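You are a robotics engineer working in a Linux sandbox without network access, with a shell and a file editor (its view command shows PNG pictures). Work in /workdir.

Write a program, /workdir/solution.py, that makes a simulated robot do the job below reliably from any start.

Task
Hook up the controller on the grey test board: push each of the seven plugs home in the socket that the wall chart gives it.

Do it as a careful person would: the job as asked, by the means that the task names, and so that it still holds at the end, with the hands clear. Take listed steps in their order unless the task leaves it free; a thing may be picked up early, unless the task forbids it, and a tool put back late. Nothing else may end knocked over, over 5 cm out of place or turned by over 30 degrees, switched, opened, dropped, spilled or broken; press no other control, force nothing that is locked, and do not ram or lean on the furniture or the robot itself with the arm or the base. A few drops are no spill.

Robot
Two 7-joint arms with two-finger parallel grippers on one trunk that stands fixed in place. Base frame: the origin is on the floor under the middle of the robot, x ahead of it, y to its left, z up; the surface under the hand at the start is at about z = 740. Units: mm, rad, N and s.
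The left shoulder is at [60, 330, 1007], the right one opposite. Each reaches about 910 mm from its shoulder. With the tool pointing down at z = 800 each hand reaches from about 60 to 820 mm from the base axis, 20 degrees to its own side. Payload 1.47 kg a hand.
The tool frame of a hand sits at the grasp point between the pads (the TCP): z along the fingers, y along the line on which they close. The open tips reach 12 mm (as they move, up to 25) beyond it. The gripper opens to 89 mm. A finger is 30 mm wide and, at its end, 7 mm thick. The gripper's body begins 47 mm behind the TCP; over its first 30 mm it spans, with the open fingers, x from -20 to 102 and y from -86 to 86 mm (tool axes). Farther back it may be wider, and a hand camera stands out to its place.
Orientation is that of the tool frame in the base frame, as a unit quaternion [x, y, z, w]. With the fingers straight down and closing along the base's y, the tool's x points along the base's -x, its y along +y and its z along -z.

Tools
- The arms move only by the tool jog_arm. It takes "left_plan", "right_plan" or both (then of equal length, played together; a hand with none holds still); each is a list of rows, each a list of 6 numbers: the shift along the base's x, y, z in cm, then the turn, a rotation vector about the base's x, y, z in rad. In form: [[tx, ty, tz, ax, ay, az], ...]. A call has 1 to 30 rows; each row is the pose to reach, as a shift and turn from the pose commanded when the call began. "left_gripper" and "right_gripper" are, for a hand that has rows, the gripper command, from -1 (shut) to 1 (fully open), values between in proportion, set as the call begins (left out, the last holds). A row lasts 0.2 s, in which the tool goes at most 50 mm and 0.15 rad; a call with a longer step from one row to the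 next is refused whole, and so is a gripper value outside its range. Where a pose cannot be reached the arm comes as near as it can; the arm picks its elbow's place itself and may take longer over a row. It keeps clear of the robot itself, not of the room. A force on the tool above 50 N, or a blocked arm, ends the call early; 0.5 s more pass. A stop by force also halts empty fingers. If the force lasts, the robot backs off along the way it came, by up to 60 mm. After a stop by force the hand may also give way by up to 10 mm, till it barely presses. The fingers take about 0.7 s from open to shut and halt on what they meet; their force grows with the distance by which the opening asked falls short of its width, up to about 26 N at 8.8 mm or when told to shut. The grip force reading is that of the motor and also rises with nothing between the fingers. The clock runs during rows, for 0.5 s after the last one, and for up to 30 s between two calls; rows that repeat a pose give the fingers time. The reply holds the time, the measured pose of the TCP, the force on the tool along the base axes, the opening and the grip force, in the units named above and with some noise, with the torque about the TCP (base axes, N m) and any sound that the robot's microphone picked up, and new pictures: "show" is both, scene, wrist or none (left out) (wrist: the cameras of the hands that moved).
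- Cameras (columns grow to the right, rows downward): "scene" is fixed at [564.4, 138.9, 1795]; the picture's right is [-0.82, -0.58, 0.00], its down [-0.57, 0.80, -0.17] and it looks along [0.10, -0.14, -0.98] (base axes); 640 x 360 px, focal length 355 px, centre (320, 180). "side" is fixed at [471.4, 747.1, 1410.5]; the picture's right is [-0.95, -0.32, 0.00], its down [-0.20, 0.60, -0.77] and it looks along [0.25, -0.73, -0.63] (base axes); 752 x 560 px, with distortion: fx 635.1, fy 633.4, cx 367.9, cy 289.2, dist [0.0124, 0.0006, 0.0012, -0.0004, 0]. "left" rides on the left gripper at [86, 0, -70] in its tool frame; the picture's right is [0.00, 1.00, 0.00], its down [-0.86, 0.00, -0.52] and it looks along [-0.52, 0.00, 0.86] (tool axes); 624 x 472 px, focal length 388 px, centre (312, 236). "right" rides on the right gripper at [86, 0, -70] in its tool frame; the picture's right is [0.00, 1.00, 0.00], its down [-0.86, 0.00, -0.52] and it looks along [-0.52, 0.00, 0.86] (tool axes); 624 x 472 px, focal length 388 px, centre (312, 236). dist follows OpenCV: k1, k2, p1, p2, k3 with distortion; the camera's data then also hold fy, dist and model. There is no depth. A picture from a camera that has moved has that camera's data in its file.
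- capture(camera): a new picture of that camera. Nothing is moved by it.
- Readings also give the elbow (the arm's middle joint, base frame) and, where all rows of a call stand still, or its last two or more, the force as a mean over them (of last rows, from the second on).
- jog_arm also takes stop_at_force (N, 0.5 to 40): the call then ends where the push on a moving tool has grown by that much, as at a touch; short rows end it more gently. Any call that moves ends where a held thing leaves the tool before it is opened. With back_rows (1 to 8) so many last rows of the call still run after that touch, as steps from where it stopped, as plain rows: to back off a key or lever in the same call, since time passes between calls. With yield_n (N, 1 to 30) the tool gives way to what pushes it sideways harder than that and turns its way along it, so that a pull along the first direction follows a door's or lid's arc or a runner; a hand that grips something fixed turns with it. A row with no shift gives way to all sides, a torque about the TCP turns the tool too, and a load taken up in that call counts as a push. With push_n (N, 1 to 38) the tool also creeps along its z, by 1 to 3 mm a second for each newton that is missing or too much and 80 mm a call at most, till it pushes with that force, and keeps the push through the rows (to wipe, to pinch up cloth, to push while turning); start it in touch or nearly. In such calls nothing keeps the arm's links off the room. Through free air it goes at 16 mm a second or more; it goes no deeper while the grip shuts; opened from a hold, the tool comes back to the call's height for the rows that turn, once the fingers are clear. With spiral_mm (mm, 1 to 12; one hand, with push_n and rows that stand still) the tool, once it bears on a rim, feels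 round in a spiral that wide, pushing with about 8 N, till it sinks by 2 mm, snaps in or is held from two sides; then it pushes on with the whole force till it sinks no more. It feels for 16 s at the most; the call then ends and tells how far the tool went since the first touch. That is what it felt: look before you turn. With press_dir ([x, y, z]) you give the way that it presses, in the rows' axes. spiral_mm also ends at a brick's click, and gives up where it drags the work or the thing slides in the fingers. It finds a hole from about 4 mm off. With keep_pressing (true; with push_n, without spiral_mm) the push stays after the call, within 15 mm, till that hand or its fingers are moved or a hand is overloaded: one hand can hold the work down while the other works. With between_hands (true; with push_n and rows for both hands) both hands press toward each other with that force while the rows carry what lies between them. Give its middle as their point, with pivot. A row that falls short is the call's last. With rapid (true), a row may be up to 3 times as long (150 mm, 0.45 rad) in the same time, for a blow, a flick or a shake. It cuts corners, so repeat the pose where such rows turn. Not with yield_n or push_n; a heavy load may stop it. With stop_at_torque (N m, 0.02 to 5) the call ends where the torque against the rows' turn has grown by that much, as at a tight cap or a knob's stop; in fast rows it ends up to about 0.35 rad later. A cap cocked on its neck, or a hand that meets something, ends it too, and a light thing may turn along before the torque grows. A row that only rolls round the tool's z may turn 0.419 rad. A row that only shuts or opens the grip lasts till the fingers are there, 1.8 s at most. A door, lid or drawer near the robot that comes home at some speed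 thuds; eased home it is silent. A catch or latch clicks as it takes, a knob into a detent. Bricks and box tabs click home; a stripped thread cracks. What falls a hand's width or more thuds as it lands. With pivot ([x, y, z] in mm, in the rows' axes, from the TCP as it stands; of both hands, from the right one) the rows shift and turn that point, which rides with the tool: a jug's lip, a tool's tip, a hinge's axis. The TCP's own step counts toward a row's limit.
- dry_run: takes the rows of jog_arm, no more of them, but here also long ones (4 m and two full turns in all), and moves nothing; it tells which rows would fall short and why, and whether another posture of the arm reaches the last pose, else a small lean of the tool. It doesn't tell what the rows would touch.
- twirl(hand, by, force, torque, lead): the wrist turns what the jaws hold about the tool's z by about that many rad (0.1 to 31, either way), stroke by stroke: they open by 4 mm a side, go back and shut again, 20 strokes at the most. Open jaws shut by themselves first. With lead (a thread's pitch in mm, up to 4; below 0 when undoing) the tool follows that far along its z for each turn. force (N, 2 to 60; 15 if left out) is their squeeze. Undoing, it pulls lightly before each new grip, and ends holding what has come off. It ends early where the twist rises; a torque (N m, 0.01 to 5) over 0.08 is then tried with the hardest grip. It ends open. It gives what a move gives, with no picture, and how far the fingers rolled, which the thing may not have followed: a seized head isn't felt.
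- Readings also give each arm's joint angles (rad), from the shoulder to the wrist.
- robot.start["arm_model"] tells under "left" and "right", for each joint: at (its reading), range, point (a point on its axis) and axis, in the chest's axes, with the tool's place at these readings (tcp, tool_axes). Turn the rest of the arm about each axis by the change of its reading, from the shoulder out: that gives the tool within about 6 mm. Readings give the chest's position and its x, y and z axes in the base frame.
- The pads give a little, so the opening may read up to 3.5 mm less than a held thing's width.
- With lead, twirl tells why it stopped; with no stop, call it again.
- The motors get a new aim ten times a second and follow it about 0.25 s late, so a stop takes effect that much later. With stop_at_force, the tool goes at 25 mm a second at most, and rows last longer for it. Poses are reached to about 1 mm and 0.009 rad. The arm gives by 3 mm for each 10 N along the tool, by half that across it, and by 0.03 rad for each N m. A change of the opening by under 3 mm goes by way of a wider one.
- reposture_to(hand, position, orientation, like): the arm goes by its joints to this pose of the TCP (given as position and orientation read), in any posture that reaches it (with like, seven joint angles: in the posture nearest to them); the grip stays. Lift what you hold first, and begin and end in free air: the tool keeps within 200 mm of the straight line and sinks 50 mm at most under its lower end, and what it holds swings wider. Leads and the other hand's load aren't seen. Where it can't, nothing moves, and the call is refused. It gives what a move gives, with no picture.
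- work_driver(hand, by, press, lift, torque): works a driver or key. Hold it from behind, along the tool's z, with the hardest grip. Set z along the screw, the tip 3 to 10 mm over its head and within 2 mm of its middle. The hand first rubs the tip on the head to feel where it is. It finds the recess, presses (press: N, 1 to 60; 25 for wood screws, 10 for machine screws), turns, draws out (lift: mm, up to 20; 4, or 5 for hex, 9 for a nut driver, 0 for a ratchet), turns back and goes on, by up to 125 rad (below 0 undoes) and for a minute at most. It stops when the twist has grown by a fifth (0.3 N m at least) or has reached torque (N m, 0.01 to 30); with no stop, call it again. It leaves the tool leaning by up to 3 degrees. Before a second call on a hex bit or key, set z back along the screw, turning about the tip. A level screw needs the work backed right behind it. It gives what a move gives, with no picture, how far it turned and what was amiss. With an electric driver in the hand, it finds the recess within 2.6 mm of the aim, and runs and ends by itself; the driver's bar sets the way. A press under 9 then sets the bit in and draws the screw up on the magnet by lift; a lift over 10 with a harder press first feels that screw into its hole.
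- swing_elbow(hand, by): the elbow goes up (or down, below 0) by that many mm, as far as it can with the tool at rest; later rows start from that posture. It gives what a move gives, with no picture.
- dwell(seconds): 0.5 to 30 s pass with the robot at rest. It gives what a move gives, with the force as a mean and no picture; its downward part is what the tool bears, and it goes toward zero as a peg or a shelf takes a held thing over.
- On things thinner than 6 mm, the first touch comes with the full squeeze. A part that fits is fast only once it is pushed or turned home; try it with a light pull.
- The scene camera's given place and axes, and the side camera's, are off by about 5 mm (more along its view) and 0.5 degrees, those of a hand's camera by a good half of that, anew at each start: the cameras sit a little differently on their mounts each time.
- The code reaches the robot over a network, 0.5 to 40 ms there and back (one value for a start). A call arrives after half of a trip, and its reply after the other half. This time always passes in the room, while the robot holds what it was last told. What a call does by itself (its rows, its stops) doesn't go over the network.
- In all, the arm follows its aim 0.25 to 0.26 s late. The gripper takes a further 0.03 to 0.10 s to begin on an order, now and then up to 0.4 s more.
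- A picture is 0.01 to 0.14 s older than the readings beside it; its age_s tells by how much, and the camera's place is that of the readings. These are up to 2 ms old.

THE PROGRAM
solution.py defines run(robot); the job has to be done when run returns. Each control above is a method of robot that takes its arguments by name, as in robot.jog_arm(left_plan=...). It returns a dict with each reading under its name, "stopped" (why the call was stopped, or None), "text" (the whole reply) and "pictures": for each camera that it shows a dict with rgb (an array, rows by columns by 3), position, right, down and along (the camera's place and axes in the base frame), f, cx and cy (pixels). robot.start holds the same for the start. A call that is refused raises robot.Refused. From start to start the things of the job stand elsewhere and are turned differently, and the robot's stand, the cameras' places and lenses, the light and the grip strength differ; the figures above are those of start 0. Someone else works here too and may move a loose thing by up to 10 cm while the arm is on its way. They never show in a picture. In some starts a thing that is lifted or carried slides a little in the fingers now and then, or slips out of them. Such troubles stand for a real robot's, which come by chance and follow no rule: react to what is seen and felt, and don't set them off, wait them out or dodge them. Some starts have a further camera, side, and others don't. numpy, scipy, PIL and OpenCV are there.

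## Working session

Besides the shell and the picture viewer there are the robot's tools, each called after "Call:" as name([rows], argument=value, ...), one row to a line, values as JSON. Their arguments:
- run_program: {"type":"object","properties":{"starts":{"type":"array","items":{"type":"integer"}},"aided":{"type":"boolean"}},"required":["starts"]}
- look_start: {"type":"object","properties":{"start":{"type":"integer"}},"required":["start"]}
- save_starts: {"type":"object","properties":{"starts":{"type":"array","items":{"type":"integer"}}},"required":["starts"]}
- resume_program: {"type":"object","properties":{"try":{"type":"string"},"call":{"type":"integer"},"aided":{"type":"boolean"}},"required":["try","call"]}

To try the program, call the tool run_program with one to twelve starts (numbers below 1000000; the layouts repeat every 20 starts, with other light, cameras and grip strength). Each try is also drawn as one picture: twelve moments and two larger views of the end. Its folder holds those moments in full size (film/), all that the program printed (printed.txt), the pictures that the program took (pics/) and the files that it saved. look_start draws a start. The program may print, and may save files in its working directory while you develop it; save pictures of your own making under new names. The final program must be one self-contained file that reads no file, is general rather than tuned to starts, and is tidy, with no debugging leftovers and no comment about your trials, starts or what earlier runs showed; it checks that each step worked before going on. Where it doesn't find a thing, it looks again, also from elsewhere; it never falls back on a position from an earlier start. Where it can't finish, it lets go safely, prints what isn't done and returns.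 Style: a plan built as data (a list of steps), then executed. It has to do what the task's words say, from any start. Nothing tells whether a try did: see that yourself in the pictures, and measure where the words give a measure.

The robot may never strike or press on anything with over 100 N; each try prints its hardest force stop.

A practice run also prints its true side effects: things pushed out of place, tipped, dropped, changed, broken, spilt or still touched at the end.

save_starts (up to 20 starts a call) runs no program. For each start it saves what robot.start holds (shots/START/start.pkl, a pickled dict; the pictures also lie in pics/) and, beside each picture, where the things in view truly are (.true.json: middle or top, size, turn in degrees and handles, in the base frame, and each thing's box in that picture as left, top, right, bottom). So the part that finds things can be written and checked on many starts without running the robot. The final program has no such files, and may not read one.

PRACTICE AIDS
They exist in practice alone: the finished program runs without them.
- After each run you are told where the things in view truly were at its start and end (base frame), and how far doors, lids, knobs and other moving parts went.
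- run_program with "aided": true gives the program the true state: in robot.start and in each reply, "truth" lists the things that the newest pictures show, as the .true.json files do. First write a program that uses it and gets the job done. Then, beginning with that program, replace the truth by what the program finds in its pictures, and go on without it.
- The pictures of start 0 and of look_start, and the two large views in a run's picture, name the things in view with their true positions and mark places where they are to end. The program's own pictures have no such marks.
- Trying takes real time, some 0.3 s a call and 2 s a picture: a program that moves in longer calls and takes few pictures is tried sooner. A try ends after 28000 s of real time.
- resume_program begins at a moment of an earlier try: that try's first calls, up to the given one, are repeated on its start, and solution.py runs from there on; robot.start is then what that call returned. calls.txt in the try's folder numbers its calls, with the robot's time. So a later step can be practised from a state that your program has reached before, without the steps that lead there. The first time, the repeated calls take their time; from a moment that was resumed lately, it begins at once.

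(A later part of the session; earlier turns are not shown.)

```bash
cd /workdir && cat src/c_plug.py src/d_hand.py
```

```text
# ---------------------------------------------------------------- plugs and leads on the board


def colour_parts(log_rgb):
    """Brightness, hue (degrees), saturation and warmth of log colours taken against a grey."""
    red, green, blue = np.moveaxis(log_rgb, -1, 0)
    x, y = red - (green + blue) / 2, 0.866 * (green - blue)
    return (red + green + blue) / 3, np.degrees(np.arctan2(y, x)), np.hypot(x, y), red - blue


def colour_masks(log_rgb):
    brightness, hue, saturation, _ = colour_parts(log_rgb)
    masks = {}
    for name, lead in LEADS.items():
        if lead.hue is None:
            masks[name] = (brightness < -0.7) & (saturation < 0.2)
        else:
            near = 11 if 0 <= lead.hue < 60 else 25
            masks[name] = (saturation > 0.27) & (np.abs((hue - lead.hue + 180) % 360 - 180) < near)
    return masks


def plug_boxes(name):
    lead = LEADS[name]
    w, h, r = lead.width / 2 - 0.2, lead.height / 2 - 0.2, lead.thickness / 2 + 2
    return [np.array([(PLUG_REAR + 0.2, -w, -h), (PLUG_SHOULDER - 0.2, w, h)]),
            np.array([(PLUG_SHOULDER - 0.2, 2.45 - w, 2.45 - h), (PLUG_TIP - 0.2, w - 2.45, h - 2.45)]),
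            np.array([(PLUG_REAR - 14, -r, -r), (PLUG_REAR + 0.2, r, r)])]


def plug_outline(name, view, plug):
    """The edges of body and nose that stand against the background in this view."""
    boxes, eye, parts = plug_boxes(name), plug.local(view.camera.pos), []
    for box, others in ((boxes[0], boxes[1:]), (boxes[1], boxes[::2])):
        for axis, ends in product(range(3), product((0, 1), repeat=2)):
            across = [a for a in range(3) if a != axis]
            facing = [(eye[a] > box[1, a]) if e else (eye[a] < box[0, a]) for a, e in zip(across, ends)]
            if facing[0] == facing[1]:
                continue
            start, end, inward = box[0].copy(), box[1].copy(), np.zeros(3)
            for a, e in zip(across, ends):
                start[a] = end[a] = box[e, a]
                inward[a] = 1 - 2 * e
            rows = edge(start, end, inward, max(2, int((end - start)[axis] / 1.5)), 1.0)
            rays = rows[:, :3] - 0.7 * inward - eye
            rays[np.abs(rays) < 1e-6] = 1e-6
            for other in others:
                cuts = np.sort([(corner - eye) / rays for corner in other], axis=0)
                rows, rays = (a[cuts[0].max(1) > cuts[1].min(1)] for a in (rows, rays))
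            parts.append(rows)
    return np.vstack(parts)


class TopView:
    """A hand's picture redrawn as a map of the board, with what is plug and what is lead."""

    def __init__(self, view, rail, xs, ys):
        self.camera, self.rail = view.camera, rail
        self.corner, self.step, self.level = np.array([xs[0], ys[0]]), xs[1] - xs[0], 8 - MOUTH_HEIGHT
        self.cells = grid(xs, ys, [self.level]).reshape(len(xs), len(ys), 3)
        rgb, seen = view.resample(cv2.GaussianBlur(view.rgb, (0, 0), 0.7), rail.world(self.cells))
        self.clear = seen.astype(np.uint8)
        (x0, x1), (y0, y1) = FREE_AREA
        free = seen & np.outer((xs > x0) & (xs < x1), (ys > y0) & (ys < y1))
        colours = self.against_board(np.log(rgb + 10), free if free.sum() > 500 else np.ones_like(free))
        brightness, _, saturation, warmth = colour_parts(colours)
        self.masks = {name: (mask & seen).astype(np.float32) for name, mask in colour_masks(colours).items()}
        self.leads = sum(self.masks.values()) > 0
        pale = np.clip((0.3 - saturation) / 0.1, 0, 1) * np.clip((brightness + 0.9) / 0.3, 0, 1)
        white = (np.clip(brightness, -0.05, 0.5) + 3.0 * np.clip(warmth, -0.03, 0.12)) * pale
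        self.white = np.clip(white / 0.45, 0, 1) * seen
        self.relief = cv2.GaussianBlur(40 + 150 * white, (0, 0), 0.7)

    def against_board(self, log_rgb, free):
        board = overall = np.median(log_rgb[free], axis=0)
        size, small = free.shape[::-1], tuple(max(2, int(n * self.step / 4)) for n in free.shape[::-1])

        def spread(image):
            coarse = cv2.GaussianBlur(cv2.resize(image, small, interpolation=cv2.INTER_AREA), (0, 0), 3.5)
            return cv2.resize(coarse, size)

        for _ in range(2):
            brightness, _, saturation, warmth = colour_parts(log_rgb - board)
            bare = (free & (saturation < 0.07) & (warmth < 0.05) & (np.abs(brightness + 0.1) < 0.35)).astype(np.float32)
            board = (spread(log_rgb * bare[..., None]) + 0.01 * overall) / (spread(bare)[..., None] + 0.01)
        return log_rgb - board

    def project(self, points):
        eye, points = self.rail.local(self.camera.pos), self.rail.local(points)
        scale = (self.level - eye[2]) / (points[..., 2:] - eye[2])
        return ((eye[:2] + scale * (points[..., :2] - eye[:2]) - self.corner) / self.step)[..., ::-1]

    def at(self, image, points):
        return lookup(image, self.project(points), 0)

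    def find_plug(self, name):
        """The loose plug whose lead has this colour, as a Frame, and how well it fits; or (None, 0)."""
        lead, stride = LEADS[name], max(1, round(2 / self.step))
        half = lead.width / 2
        lying = lead.height / 2 - MOUTH_HEIGHT
        spots = cv2.GaussianBlur(self.white, (0, 0), 3 / self.step) > 0.3
        spots &= cv2.dilate(self.masks[name], np.ones((int(56 / self.step),) * 2)) > 0
        x, y = self.cells[..., 0], self.cells[..., 1]
        spots &= (x < -12) & (x > FREE_AREA[0][0] - 25) & ((y < MOTOR_FACE - 8) | (x < MOTOR_AXIS[0] - MOTOR_RADIUS))
        spots = self.cells[::stride, ::stride][spots[::stride, ::stride]]
        if not len(spots):
            return None, 0.0
        eye = self.rail.local(self.camera.pos)
        spots = self.rail.world(eye + (spots - eye) * (lying - eye[2]) / (self.level - eye[2]))
        top = lead.height / 2
        body = np.vstack([grid(np.linspace(-17, 7, 6), [2 - half, 0, half - 2], [top]),
                          grid([13, 17], [5 - half, half - 5], [top - 3])])
        ring = np.vstack([grid(np.linspace(-16, 16, 5), [-half - 6, half + 6], [0]), grid([26], [-4, 4], [0])])
        boot = grid([-23, -26, -29, -33], [-1.2, 1.2], [1])
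        best = (0.0, None)
        for yaw in np.radians(np.arange(-180, 180, 7.5)):
            def mean(image, points):
                return self.at(image, spots[:, None] + turn(yaw).apply(points)).mean(1)

            score = (mean(self.white, body) - 0.6 * mean(self.white, ring)) * (0.15 + mean(self.masks[name], boot))
            if score.max() > best[0]:
                best = (score.max(), [*spots[score.argmax()], yaw])
        if best[0] < 0.25:
            return None, 0.0
        values, share = fit_edges([self], lambda view, frame: plug_outline(name, view, frame),
                                  lambda p: Frame(p[:3], p[3]), best[1], [3, 3, 0.01, 0.15],
                                  [r / self.step for r in (4, 2.5, 1.8)])
        plug = Frame(values[:3], wrap(values[3]))
        if share < 0.35 or self.at(self.masks[name], plug.world(boot)).mean() < 0.25:
            return None, 0.0
        return plug, share * best[0]


def held_outline(name):
    """The edges of a held plug that show from behind: nose and shoulders, and the flanks at the pads."""
    (_, _, _), (shoulder, w, h) = plug_boxes(name)[0]
    (_, _, _), (tip, nose_w, nose_h) = plug_boxes(name)[1]
    parts = [edge((tip, -nose_w, nose_h), (tip, nose_w, nose_h), (-1, 0, 0), 8, 1.0)]
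    for s in (-1, 1):
        parts += [edge((shoulder + 4, s * nose_w, nose_h), (tip, s * nose_w, nose_h), (0, -s, 0), 5, 0.8),
                  edge((shoulder, s * (nose_w + 0.6), h), (shoulder, s * w, h), (-1, 0, 0), 2, 0.6)]
    return np.vstack(parts)


# ---------------------------------------------------------------- the wall chart


def read_chart(view, rail):
    """Socket number for each lead, from the order of the coloured bars on the chart; or None."""
    ys, zs = np.arange(-260.0, 260.0), np.arange(-10.0, 430.0)
    rgb, seen = view.resample(view.rgb, rail.world(grid([WALL], ys, zs)).reshape(len(ys), len(zs), 3))
    if seen.sum() < 1000:
        return None
    colours = np.log(cv2.GaussianBlur(rgb, (0, 0), 0.8) + 10)
    masks = colour_masks(colours - np.median(colours[seen], axis=0))
    bars = np.array([cv2.blur((mask & seen).astype(np.float32), (5, 70)) for mask in masks.values()])
    column = bars[:, bars.max(2).min(0).argmax()]
    if column.max(1).min() < 0.75:
        return None
    heights = np.array([np.median(zs[bar > 0.9 * bar.max()]) for bar in column])
    spacing = np.diff(np.sort(heights))
    if spacing.min() < 10 or np.ptp(spacing) > 0.35 * spacing.mean():
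        return None
    sockets = {list(masks)[index]: row + 1 for row, index in enumerate(np.argsort(-heights))}
    fitting = all(SOCKET_SIZES[n - 1] == (LEADS[name].width, LEADS[name].height) for name, n in sockets.items())
    return sockets if fitting else None


# ---------------------------------------------------------------- the hands

FINGERS_DOWN = Rot.from_quat([0, 1, 0, 0])
FULL_GAP = 88.8
ARM_SPAN, WRIST_BACK, WRIST_UP = 649.0, 76.0, 247.0
POSTURE = {"left": [0.6, 0.4, -0.2, 1.45, 0.1, 1.3, -2.75], "right": [0.7, 0.5, -0.2, 1.3, 0.1, 1.3, -2.6]}


class StepFailed(Exception):
    """A step did not have the result that it should have."""


def tool_pose(pos, yaw=0.0, pitch=0.0, roll=0.0):
    """Fingers down and camera behind them; pitch raises the fingers to the front."""
    return Frame(pos, turn(yaw) * Rot.from_rotvec([roll, 0, 0]) * Rot.from_rotvec([0, -pitch, 0]) * FINGERS_DOWN)


class Hand:
    """One arm: absolute moves over jog_arm, and its calibrated camera."""

    def __init__(self, robot, name):
        self.robot, self.name, self.side = robot, name, 1 if name == "left" else -1
        self.reply = robot.start
        self.aim = self.tool
        self.shoulder = np.add(robot.start["chest position"], robot.start["arm_model"][name]["point"][0])
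        self.mount, self.rail = np.zeros(6), None

    @property
    def tool(self):
        return Frame(self.reply[self.name + "_position"], Rot.from_quat(self.reply[self.name + "_orientation"]))

    @property
    def gap(self):
        return self.reply[self.name + "_finger_gap"]

    @property
    def force(self):
        return np.array(self.reply[self.name + "_wrist_force"], float)

    def spare_reach(self, pos):
        """How much farther the arm could stretch with the fingers down at this place."""
        dx, dy, dz = np.subtract(pos, self.shoulder)
        return ARM_SPAN - np.hypot(np.hypot(dx, dy) - WRIST_BACK, dz + WRIST_UP)

    def within_reach(self, pos, spare=12.0):
        pos = np.array(pos, float)
        while self.spare_reach(pos) < spare and abs(pos[1] - self.shoulder[1]) > 5:
            pos[1] += 5 * np.sign(self.shoulder[1] - pos[1])
        return pos

    def path(self, goals, step):
        poses, last = [], self.aim
        for goal in goals:
            shift, spin = goal.pos - last.pos, (goal.rot * last.rot.inv()).as_rotvec()
            count = int(max(1, np.ceil(np.linalg.norm(shift) / step), np.ceil(np.linalg.norm(spin) / 0.12)))
            poses += [Frame(last.pos + shift * k, Rot.from_rotvec(spin * k) * last.rot)
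                      for k in np.arange(1, count + 1) / count]
            last = goal
        return poses

    def rows(self, poses):
        return [[float(v) for v in (*(pose.pos - self.aim.pos) / 10, *(pose.rot * self.aim.rot.inv()).as_rotvec())]
                for pose in poses]

    def can_follow(self, *goals):
        return "short" not in self.robot.dry_run(**{self.name + "_plan": self.rows(self.path(goals, 150)[:30])})["text"]

    def move(self, *goals, step=35.0, gap=None, touch=None, rest=0):
        """Goes through the poses.  Returns False if stopped by a touch of `touch` newtons."""
        poses = self.path(goals, step) + [goals[-1]] * rest
        options = {} if touch is None else {"stop_at_force": touch}
        if gap is not None:
            options[self.name + "_gripper"] = float(np.clip(2 * gap / FULL_GAP - 1, -1, 1))
        self.sounds = ""
        for first in range(0, len(poses), 30):
            part, start = poses[first:first + 30], self.aim
            self.reply = self.robot.jog_arm(**{self.name + "_plan": self.rows(part)}, **options)
            self.sounds += str(self.reply.get("heard", ""))
            stopped = self.reply["stopped"]
            if stopped and "as much as was asked" in stopped:
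                self.aim = start
                self.aim = min([start] + self.path(part, 0.2), key=lambda p: np.linalg.norm(p.pos - self.tool.pos))
                return False
            if stopped or "out of reach" in self.reply["text"]:
                self.aim = self.tool
                raise StepFailed(f"the {self.name} hand did not get there: {stopped or 'out of reach'}")
            self.aim = part[-1]
        return True

    def set_gap(self, gap):
        self.move(self.aim, gap=gap, rest=2)

    def settle(self, goal, tolerance, tries=6):
        """Corrects the arm's own error, in free air, until the TCP reads within `tolerance` (x, y, z)."""
        for _ in range(tries):
            error = goal.pos - self.tool.pos
            if np.all(np.abs(error) <= tolerance):
                break
            self.move(Frame(self.aim.pos + np.clip(0.8 * error, -2, 2), goal.rot))

    def travel(self, goal, gap=FULL_GAP):
        """A long way through free air, ending in the arm's usual posture."""
        try:
            self.reply = self.robot.reposture_to(hand=self.name, position=[float(v) for v in goal.pos],
                                                 orientation=[float(v) for v in goal.rot.as_quat()],
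                                                 like=POSTURE[self.name])
            self.aim = goal if np.linalg.norm(self.tool.pos - goal.pos) < 4 else self.tool
        except self.robot.Refused:
            pass
        self.move(goal, gap=gap, rest=1)

    def look(self):
        view = View(self.robot.capture(camera=self.name)["pictures"][self.name], self.mount)
        view.hide_fingers(self.tool, self.gap)
        return view
```

```bash
cd /workdir && cat src/e_job.py dev/tail1.py dev/load.py dev/mont.py; ls runs/006_start0 runs/006_start0/pics | head -120
```

```text
# ---------------------------------------------------------------- the job

OVERVIEW = (-133.0, 256.0)  # of the TCP, behind and above the sockets' mouths
SAFE_HEIGHT = 125.0  # of the TCP over the mouths: the finger tips clear everything on the board
CARRY_LIFT = 26.0
GRIP_ALONG = -9.0  # of the TCP in the plug's frame; the fingers then end just short of the shoulder


class Job:
    def __init__(self, robot):
        self.robot = robot
        self.hands = [Hand(robot, "left"), Hand(robot, "right")]
        self.rail = None
        self.sockets = None
        self.loose = {}
        self.home = set()
        self.active = None

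    # -- moving about

    def rise(self, hand):
        level = (self.rail.pos[2] if self.rail else BENCH_HEIGHT + 24) + SAFE_HEIGHT
        if hand.aim.pos[2] < level - 1:
            hand.move(hand.aim.shifted([0, 0, level - hand.aim.pos[2]]))

    def park(self, hand):
        self.rise(hand)
        hand.travel(tool_pose([500, hand.side * 340, BENCH_HEIGHT + 280]))

    def use(self, hand):
        """Takes the other hand out of the way and brings this one over the board."""
        if self.active is not hand:
            self.park(self.hands[1] if hand is self.hands[0] else self.hands[0])
            self.active = hand
            self.rise(hand)
            hand.travel(self.overview_pose(hand, self.rail))

    def overview_pose(self, hand, rail, sideways=0.0):
        return tool_pose(hand.within_reach(rail.world([OVERVIEW[0], sideways, OVERVIEW[1]])), rail.yaw)

    # -- getting to know the place

    def find_sockets(self):
        fixed = self.robot.start["pictures"]["scene"]
        guesses = guess_rails(View(fixed), 1)
        guesses += [Frame([x, y, guesses[0].pos[2]], 0.0) for x in (700, 620) for y in (50, -50, 150, -150)]
        for guess in guesses:
            self.rail = guess
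            hand = self.hands[0] if guess.pos[1] > 0 else self.hands[1]
            self.use(hand)
            hand.move(self.overview_pose(hand, guess), rest=1)
            self.rail = find_rail(hand.look())
            if self.rail:
                return
        raise StepFailed("the row of sockets was not found")

    def read_chart(self):
        hand = self.active
        for back, sideways, height, pitch in ((-90, 0, 240, 0.95), (-120, 40, 300, 0.8), (-60, -40, 200, 1.05)):
            hand.move(tool_pose(self.rail.world([back, sideways, height]), self.rail.yaw, pitch), rest=1)
            self.sockets = read_chart(hand.look(), self.rail)
            if self.sockets:
                break
        hand.travel(self.overview_pose(hand, self.rail))
        if not self.sockets:
            raise StepFailed("the wall chart could not be read")

    def calibrate(self, hand):
        """Finds this hand's camera error and the sockets as this arm sees and feels them."""
        self.use(hand)
        hand.move(self.overview_pose(hand, self.rail), rest=1)
        views = [hand.look()]
        for yaw, pitch, height in ((0.7, 0.0, 125), (0.0, 0.3, 110), (0.0, 0.0, 110)):
            pos = hand.within_reach(self.rail.world([-30, hand.side * 50, height]), 25)
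            hand.move(tool_pose(pos, self.rail.yaw + hand.side * yaw, pitch), rest=2)
            views.append(hand.look())
        rail, hand.mount, share = calibrate(views, find_rail(views[0]) or self.rail)
        if share < 0.3:
            raise StepFailed("the sockets did not match in the hand's pictures")
        board = self.feel_board(hand, TopView(views[0], rail, np.arange(-200, 0, 1.0), np.arange(-180, 180, 1.0)))
        hand.rail, hand.mount, _ = calibrate(views, rail, board + MOUTH_HEIGHT)
        self.rail = hand.rail

    def feel_board(self, hand, top):
        """Touches a bare spot of the board with the finger tips and returns its height."""
        bare = (top.clear > 0) & ~top.leads & (top.white < 0.6)
        room = cv2.distanceTransform(np.pad(bare, 1).astype(np.uint8), cv2.DIST_L2, 3)[1:-1, 1:-1] * top.step
        cells, room = top.cells[::4, ::4].reshape(-1, 3), room[::4, ::4].ravel()
        spots = top.rail.world(cells * [1, 1, 0]) + [0, 0, finger_tip(0) - MOUTH_HEIGHT]
        merit = [min(r, 32) - 0.02 * abs(c[1] - hand.side * 50) - 99 * (hand.spare_reach(s) < 30)
                 for r, c, s in zip(room, cells, spots)]
        spot = tool_pose(spots[np.argmax(merit)], top.rail.yaw)
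        hand.move(spot.shifted([0, 0, 100]), gap=0)
        hand.move(spot.shifted([0, 0, 25]), step=25)
        touched = (not hand.move(spot.shifted([0, 0, 6]), step=4, touch=4)
                   or not hand.move(spot.shifted([0, 0, -6]), step=1, touch=3))
        height = hand.tool.pos[2]
        hand.move(spot.shifted([0, 0, 80]))
        if not touched or abs(height - spot.pos[2]) > 4:
            raise StepFailed("the board was not where it was seen")
        return height - finger_tip(0)

    def survey(self):
        """Finds the plugs that are not home yet."""
        hand = self.active
        self.rise(hand)
        hand.move(self.overview_pose(hand, hand.rail), gap=FULL_GAP, rest=1)
        self.top = TopView(hand.look(), hand.rail, np.arange(-260, 10, 1.0), np.arange(-300, 280, 1.0))
        self.loose = {}
        for name in LEADS:
            if name not in self.home:
                plug, _ = self.top.find_plug(name)
                if plug:
                    self.loose[name] = plug

    # -- one plug

    def hand_for(self, *places):
        return max(self.hands, key=lambda h: min(min(h.spare_reach(p) for p in places), 40) + 8 * (h is self.active))

    def close_look(self, hand, name):
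        rail, plug = hand.rail, self.loose[name]
        for _ in range(3):
            self.rise(hand)
            pos = plug.pos + rail.axes @ [10, 0, 0]
            pos[2] = rail.pos[2] + SAFE_HEIGHT - 15
            hand.move(tool_pose(hand.within_reach(pos), rail.yaw), gap=FULL_GAP, rest=1)
            x, y, _ = rail.local(plug.pos)
            top = TopView(hand.look(), rail, np.arange(x - 90, x + 70, 0.5), np.arange(y - 110, y + 110, 0.5))
            seen, _ = top.find_plug(name)
            if seen is None:
                break
            near, plug = np.linalg.norm(seen.pos - plug.pos) < 25, seen
            self.loose[name] = plug
            if near:
                return top, plug
        raise StepFailed(f"the {name} plug is not where it was")

    def pick(self, hand, name):
        lead = LEADS[name]
        top, plug = self.close_look(hand, name)
        pos = plug.world([GRIP_ALONG, 0, 0])
        pos[2] = hand.rail.pos[2] - MOUTH_HEIGHT + finger_tip(lead.width) + 2.5
        goal = tool_pose(pos, plug.yaw)
        hand.move(goal.shifted([0, 0, 100]), gap=lead.width + 10, rest=1)
        hand.move(goal.shifted([0, 0, 60]), goal.shifted([0, 0, 20]), step=20)
        hand.settle(goal.shifted([0, 0, 20]), [1.2, 1.0, 9])
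        if not hand.move(goal, step=2.5, touch=4):
            raise StepFailed(f"a finger met something beside the {name} plug")
        hand.set_gap(0)
        if abs(hand.gap - lead.width) > 1.2:
            raise StepFailed(f"the {name} plug is not between the fingers")
        held = hand.tool.inverse().times(plug)
        return Frame(held.pos * [1, 0, 1], Rot.from_rotvec([0, 0, 0]) * FINGERS_DOWN)

    def plug_in(self, name):
        number = self.sockets[name]
        hand = self.hand_for(self.loose[name].pos, self.rail.world([-15, socket_y(number), 20]))
        self.use(hand)
        held = self.pick(hand, name)
        rail = hand.rail

        def pose(standoff, y=0.0, z=0.0):
            return Frame(rail.world([-PLUG_TIP - standoff, socket_y(number) + y, z]), rail.rot).times(held.inverse())

        lifted = hand.aim.shifted([0, 0, CARRY_LIFT])
        above = lifted.pos[2] - pose(0).pos[2]
        hand.move(lifted, pose(32, 0, above), pose(22), step=14, rest=2)
        view = hand.look()
        view.clear[:] = 1
        tool = hand.tool
        (dx, dy, dz), plug_share = fit_edges([view], lambda *_: held_outline(name), lambda p: tool.times(held).shifted(p),
                                             [0, 0, 0], [2, 1, 0.05], (7, 4, 2.5, 2))
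        offset, socket_share = fit_edges([view], lambda *_: socket_edges(number), rail.shifted, [0, 0, 0], [0.05, 1, 1], (5, 3, 2))
        self.note("inhand", name, np.round([dx, dy, dz], 2), round(plug_share, 2), "socket", offset.round(2), round(socket_share, 2))
        goal = pose(3).shifted([-dx, offset[1] - dy, 0])
        hand.move(goal, step=5)
        hand.settle(goal, [1.5, 0.35, 0.35])
        self.note("aimed", (hand.tool.pos - goal.pos).round(2))
        hand.look()
        start = hand.aim
        hand.move(start.shifted(rail.axes @ [24, 0, 0]), step=1.2, touch=22)
        self.note("pushed", (hand.tool.pos - goal.pos).round(2), hand.force, hand.sounds)
        held_fast = not hand.move(hand.aim.shifted(rail.axes @ [-5, 0, 0]), step=0.6, touch=4)
        self.note("pulled", held_fast, (hand.tool.pos - goal.pos).round(2), hand.force, hand.sounds)
        if not held_fast:
            raise StepFailed("not fast")
        hand.set_gap(LEADS[name].width + 10)
        hand.move(hand.aim.shifted([0, 0, 30]), step=10)
        self.home.add(name)
        del self.loose[name]

    def set_aside(self, name, x, y):
        spot = self.rail.world([x, y, 0])
        hand = self.hand_for(self.loose[name].pos, spot)
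        self.use(hand)
        self.pick(hand, name)
        level = hand.aim.pos[2]
        goal = tool_pose([*self.rail.world([x + GRIP_ALONG, y, 0])[:2], level], self.rail.yaw)
        hand.move(hand.aim.shifted([0, 0, 16]), goal.shifted([0, 0, 16]), step=14)
        hand.move(goal, step=2.5, touch=3)
        hand.set_gap(LEADS[name].width + 10)
        hand.move(hand.aim.shifted([0, 0, 30]), step=10)
        self.loose[name] = Frame([*spot[:2], self.loose[name].pos[2]], self.rail.yaw)

    def note(self, *a):
        print("   ", *a)


import pickle
class Spy:
    def __init__(s,r):
        s.r=r; s.start=r.start; s.Refused=r.Refused; s.n=0; s.truth={}; s.log=[]; s.last=r.start; s.tag=''
    def __getattr__(s,k):
        def f(**kw):
            r=getattr(s.r,k)(**kw); s.n+=1
            if k in('jog_arm','reposture_to'): s.last=r
            for t in r.get('truth',[]) or []: s.truth[t['name']]=t
            s.log.append((s.n,s.tag,k,kw,{a:b for a,b in r.items() if a not in('pictures','text')}))
            if r.get('stopped') and 'as much as' not in r['stopped']: print('      STOP',s.n,r['stopped'])
            if r.get('heard') and r['heard']!='snap': print('      heard',s.n,r['heard'])
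            return r
        return f
def run(robot):
    robot=Spy(robot); j=Job(robot)
    j.find_sockets(); j.read_chart(); print(j.sockets)
    for h in sorted(j.hands,key=lambda h:h is not j.active):
        j.calibrate(h); print(h.name,h.rail.pos.round(2),np.degrees(h.rail.yaw).round(2),h.mount[:3].round(2))
    j.survey(); print({n:j.rail.local(p.pos)[:2].round().tolist() for n,p in j.loose.items()})
    plan=[('set_aside','green',-185,50),('set_aside','red',-45,140),('plug_in','yellow'),('plug_in','red'),('plug_in','green'),
      ('set_aside','purple',-185,-10),('set_aside','blue',-175,-60),('set_aside','black',-45,-138),('plug_in','orange'),('plug_in','black'),('plug_in','blue'),('plug_in','purple')]
    for st in plan:
        for k in range(2):
            robot.tag=str(st); print(robot.n,st)
            try:
                if st[1] not in j.loose: raise StepFailed('unseen')
                getattr(j,st[0])(*st[1:]); break
            except StepFailed as e:
                print('   FAILED',robot.n,e); h=j.active; h.look()
                h.set_gap(max(h.gap,LEADS[st[1]].width+10)); j.survey()
    j.survey()
    for h in j.hands: j.park(h)
    print('home',j.home,robot.last['time_s'])
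    pickle.dump(robot.log,open('log.pkl','wb'))
import sys,pickle,time,json,glob
sys.path.insert(0,'/workdir/dev')
from mont import mont
exec(compile(''.join(open(f).read() for f in sorted(glob.glob('/workdir/src/*.py'))),'src','exec'))
np.set_printoptions(precision=2,suppress=True,linewidth=200)
def handview(r,h,mount=None):
    v=View(r['pictures'][h],mount); v.hide_fingers(Frame(r[h+'_position'],Rot.from_quat(r[h+'_orientation'])),r[h+'_finger_gap']); return v
import sys,cv2,numpy as np
def mont(files,cols,out,scale=1.0,labels=None):
    ims=[cv2.imread(f) if isinstance(f,str) else f for f in files]
    ims=[cv2.resize(i,None,fx=scale,fy=scale,interpolation=cv2.INTER_CUBIC if scale>1 else cv2.INTER_AREA) for i in ims]
    h=max(i.shape[0] for i in ims);w=max(i.shape[1] for i in ims)
    rows=(len(ims)+cols-1)//cols
    M=np.zeros((rows*h,cols*w,3),np.uint8)
    for k,i in enumerate(ims):
        M[k//cols*h:k//cols*h+i.shape[0],k%cols*w:k%cols*w+i.shape[1]]=i
        t=labels[k] if labels else (files[k][-32:] if isinstance(files[k],str) else str(k))
        cv2.putText(M,t,(k%cols*w+3,k//cols*h+14),0,0.45,(0,255,255),1)
    cv2.imwrite(out,M)
if __name__=='__main__':
    mont(sys.argv[4:],int(sys.argv[2]),sys.argv[1],float(sys.argv[3]))
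runs/006_start0:
calls.txt
film
film.png
log.pkl
pics
printed.txt
solution.py

runs/006_start0/pics:
000_left.json
000_left.png
000_right.json
000_right.png
000_scene.json
000_scene.png
000_side.json
000_side.png
007_left.json
007_left.png
010_left.json
010_left.png
015_left.json
015_left.png
017_left.json
017_left.png
019_left.json
019_left.png
022_left.json
022_left.png
037_right.json
037_right.png
039_right.json
039_right.png
042_right.json
042_right.png
044_right.json
044_right.png
054_right.json
054_right.png
057_right.json
057_right.png
076_left.json
076_left.png
089_left.json
089_left.png
098_left.json
098_left.png
102_left.json
102_left.png
110_left.json
110_left.png
114_left.json
114_left.png
121_left.json
121_left.png
123_left.json
123_left.png
131_left.json
131_left.png
140_left.json
140_left.png
142_left.json
142_left.png
145_left.json
145_left.png
150_left.json
150_left.png
152_left.json
152_left.png
160_left.json
160_left.png
169_left.json
169_left.png
177_left.json
177_left.png
182_left.json
182_left.png
186_left.json
186_left.png
189_left.json
189_left.png
201_left.json
201_left.png
217_right.json
217_right.png
235_left.json
235_left.png
239_left.json
239_left.png
244_left.json
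244_left.png
246_left.json
246_left.png
251_left.json
251_left.png
255_left.json
255_left.png
262_right.json
262_right.png
266_right.json
266_right.png
271_right.json
271_right.png
273_right.json
273_right.png
277_right.json
277_right.png
281_right.json
281_right.png
283_right.json
283_right.png
290_right.json
290_right.png
292_right.json
292_right.png
300_right.json
300_right.png
307_right.json
307_right.png
```

```bash
cd /workdir && cat runs/006_start0/printed.txt | head -120; python3 dev/mont.py /tmp/m.png 3 1.0 runs/006_start0/pics/{057_right,076_left,089_left,098_left,102_left,110_left}.png
```

```text
{'green': 1, 'red': 2, 'yellow': 3, 'orange': 4, 'purple': 5, 'black': 6, 'blue': 7}
left [698.51  40.16 763.2 ] -0.09 [-2.31 -0.44 -1.31]
right [697.96  39.97 763.3 ] -0.0 [0.4  0.25 2.  ]
{'green': [-152.0, 45.0], 'red': [-96.0, 177.0], 'yellow': [-72.0, 90.0], 'orange': [-67.0, -127.0], 'purple': [-140.0, 3.0], 'black': [-46.0, -189.0], 'blue': [-68.0, -28.0]}
44 ('set_aside', 'green', -185, 50)
54 ('set_aside', 'red', -45, 140)
69 ('plug_in', 'yellow')
    inhand yellow [-0.29 -0.27  0.  ] 0.86 socket [-0.   -0.14  0.13] 0.86
    aimed [ 0.33  0.06 -0.22]
    pushed [12.93 -0.24  0.58] [-4.1 -0.4  0.1] snap
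    pulled True [12.63 -0.14  0.28] [-0.9 -0.5 -0.1] 
87 ('plug_in', 'red')
    inhand red [-0.25 -0.18  0.  ] 1.0 socket [-0.   -0.11 -0.02] 0.83
    aimed [ 0.57 -0.28 -0.28]
    pushed [12.67 -0.28  0.72] [-4.6 -0.6  1.7] snap
    pulled True [12.57 -0.28  0.62] [0.4 0.7 0.3] 
105 ('plug_in', 'green')
    inhand green [ 0.2  -0.36  0.  ] 1.0 socket [ 0.   -0.12  0.21] 0.6
    aimed [-0.07 -0.05  0.32]
    pushed [ 3.23 -1.25 -2.48] [-2.7  0.7  0.4] 
    pulled False [-0.87 -1.05 -3.08] [ 1.  -0.9  0.3] 
   FAILED 119 not fast
124 ('plug_in', 'green')
    inhand green [-1.5  -0.37 -0.  ] 0.73 socket [-0.   -0.23 -0.09] 0.67
    aimed [ 0.21  0.25 -0.4 ]
    pushed [11.61  0.15  1.2 ] [-5.2  0.   3.9] snap
    pulled True [11.31  0.15  0.9 ] [ 0.1 -0.4  0.7] 
145 ('set_aside', 'purple', -185, -10)
   FAILED 152 a finger met something beside the purple plug
157 ('set_aside', 'purple', -185, -10)
167 ('set_aside', 'blue', -175, -60)
178 ('set_aside', 'black', -45, -138)
194 ('plug_in', 'orange')
   FAILED 204 a finger met something beside the orange plug
209 ('plug_in', 'orange')
   FAILED 215 a finger met something beside the orange plug
220 ('plug_in', 'black')
   FAILED 229 a finger met something beside the black plug
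234 ('plug_in', 'black')
   FAILED 239 a finger met something beside the black plug
244 ('plug_in', 'blue')
    inhand blue [-0.4  -0.42 -0.  ] 0.77 socket [-0.   -0.15 -0.05] 0.51
    aimed [-0.98 -0.34 -0.3 ]
    pushed [12.62 -0.04  0.6 ] [-2.6 -0.4  3.2] snap
    pulled True [12.22 -0.14  0.3 ] [-0.4 -0.7  0.3] 
258 ('plug_in', 'purple')
    inhand purple [-0.13 -0.27  0.  ] 0.64 socket [-0.    0.05  0.22] 0.53
    aimed [0.61 0.11 0.1 ]
    pushed [13.01  0.21  1.  ] [-2.  -0.8  2.8] snap
    pulled True [12.71  0.11  0.9 ] [-0.1 -0.2  2.3] 
home {'blue', 'yellow', 'green', 'purple', 'red'} 403.4
```

View /tmp/m.png

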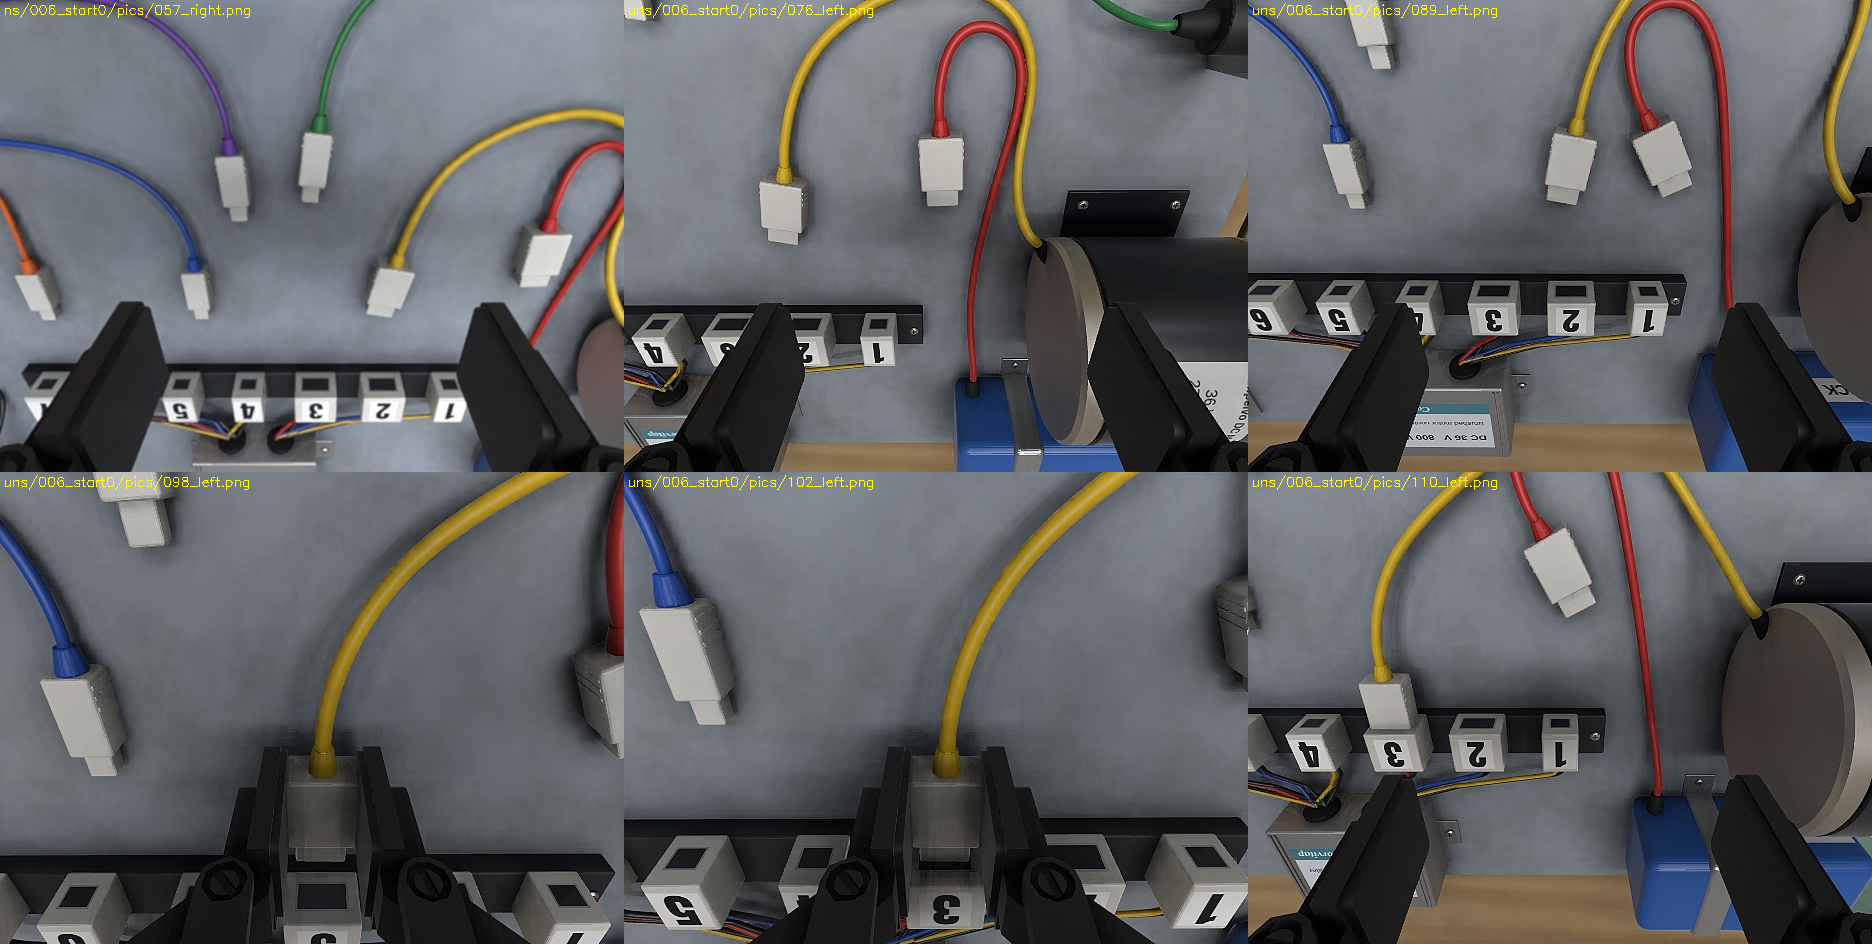

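View /workdir/runs/006_start0/film.png

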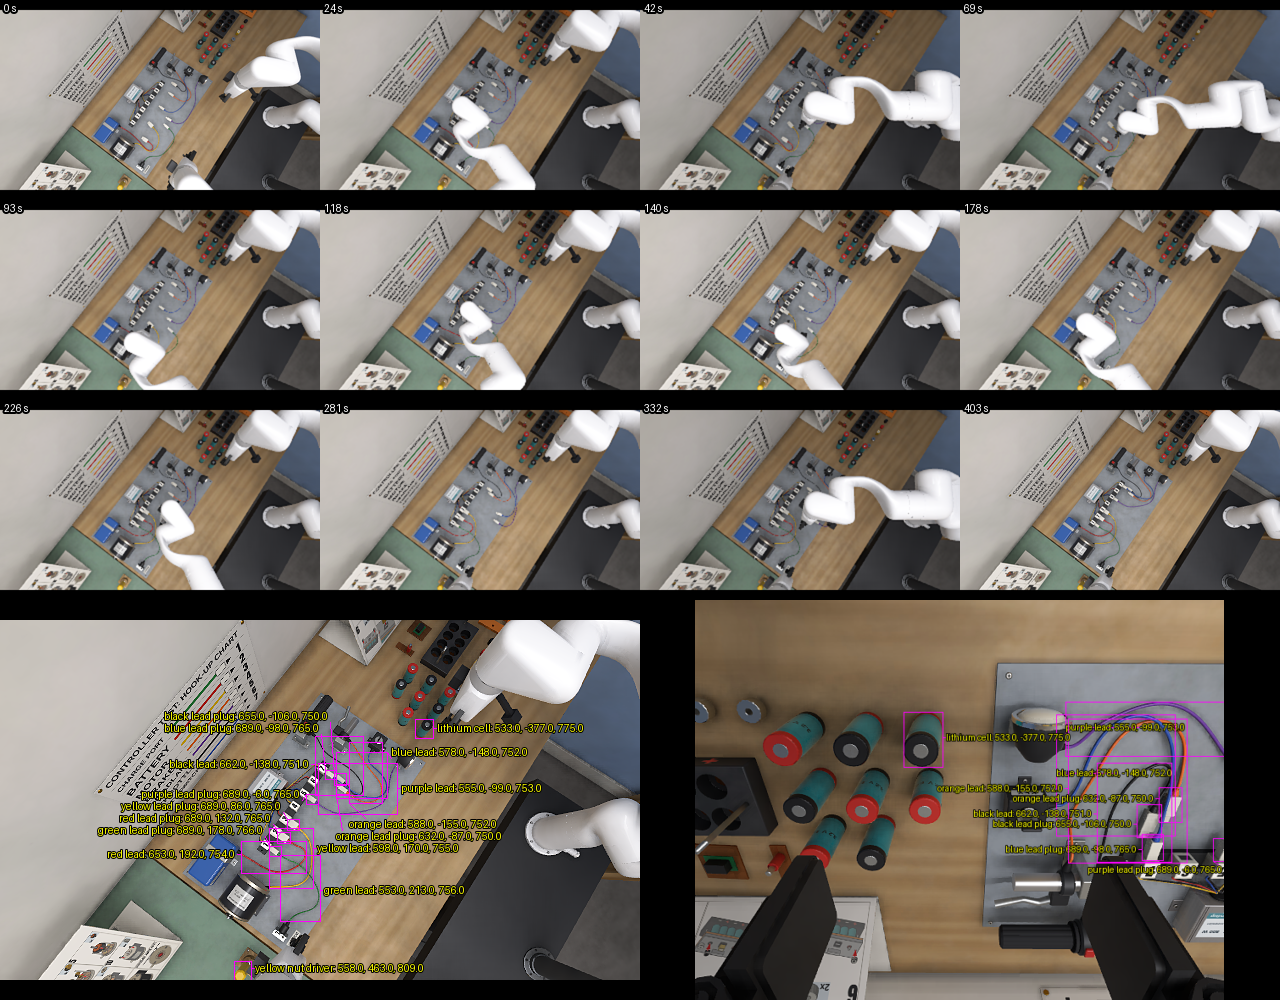

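```bash
cd /workdir && python3 dev/mont.py /tmp/m.png 3 1.0 runs/006_start0/pics/{114,121,123,131,140,142,145,150,152}_left.png;  python3 dev/mont.py /tmp/m2.png 3 1.0 runs/006_start0/pics/{160,169,177,182,186,189,201}_left.png runs/006_start0/pics/217_right.png runs/006_start0/pics/235_left.png; sed -n 50,150p runs/006_start0/calls.txt | cut -c1-160
```

```text
50 75.2 s jog_arm
51 76.8 s jog_arm
52 78.7 s jog_arm
53 80.0 s jog_arm
54 81.2 s jog_arm
55 82.3 s jog_arm
56 84.7 s reposture_to
57 86.8 s jog_arm
58 89.0 s reposture_to
59 90.7 s jog_arm
60 92.8 s jog_arm
61 92.9 s capture
62 94.5 s jog_arm
63 95.8 s jog_arm
64 98.0 s jog_arm
65 99.5 s jog_arm
66 101.5 s jog_arm
67 103.7 s jog_arm
68 105.0 s jog_arm
69 106.2 s jog_arm
70 107.3 s jog_arm
71 108.5 s jog_arm
72 108.5 s capture
73 109.9 s jog_arm
74 111.2 s jog_arm
75 112.0 s jog_arm
76 114.3 s jog_arm
77 115.7 s jog_arm
78 118.2 s jog_arm
79 118.2 s capture
80 119.7 s jog_arm
81 120.5 s jog_arm
82 121.2 s jog_arm
83 121.2 s capture
84 125.5 s jog_arm
85 127.0 s jog_arm
86 128.3 s jog_arm
87 129.5 s jog_arm
88 130.8 s jog_arm
89 132.1 s jog_arm
90 132.1 s capture
91 133.2 s jog_arm
92 134.3 s jog_arm
93 134.3 s capture
94 136.2 s jog_arm
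95 137.5 s jog_arm
96 139.6 s jog_arm
97 141.0 s jog_arm
98 143.5 s jog_arm
99 143.5 s capture
100 145.0 s jog_arm
101 145.0 s capture
102 149.3 s jog_arm
103 151.0 s jog_arm
104 152.3 s jog_arm
105 153.5 s jog_arm
106 154.8 s jog_arm
107 156.5 s jog_arm
108 156.5 s capture
109 157.9 s jog_arm
110 159.2 s jog_arm
111 159.9 s jog_arm
112 162.3 s jog_arm
113 163.8 s jog_arm
114 167.9 s jog_arm
115 168.0 s capture
116 169.4 s jog_arm
117 169.5 s capture
118 172.7 s jog_arm
119 175.0 s jog_arm
120 175.0 s capture
121 176.4 s jog_arm
122 177.7 s jog_arm
123 179.8 s jog_arm
124 179.9 s capture
125 183.1 s jog_arm
126 183.2 s capture
127 185.0 s jog_arm
128 186.3 s jog_arm
129 187.0 s jog_arm
130 190.1 s jog_arm
131 191.7 s jog_arm
132 194.9 s jog_arm
133 195.0 s capture
134 196.6 s jog_arm
135 197.4 s jog_arm
136 198.1 s jog_arm
137 198.8 s jog_arm
138 199.6 s jog_arm
139 200.3 s jog_arm
140 201.1 s jog_arm
141 201.1 s capture
142 204.9 s jog_arm
143 206.8 s jog_arm
144 208.2 s jog_arm
145 209.3 s jog_arm
146 210.6 s jog_arm
147 212.5 s jog_arm
148 212.6 s capture
149 214.2 s jog_arm
150 215.5 s jog_arm
```

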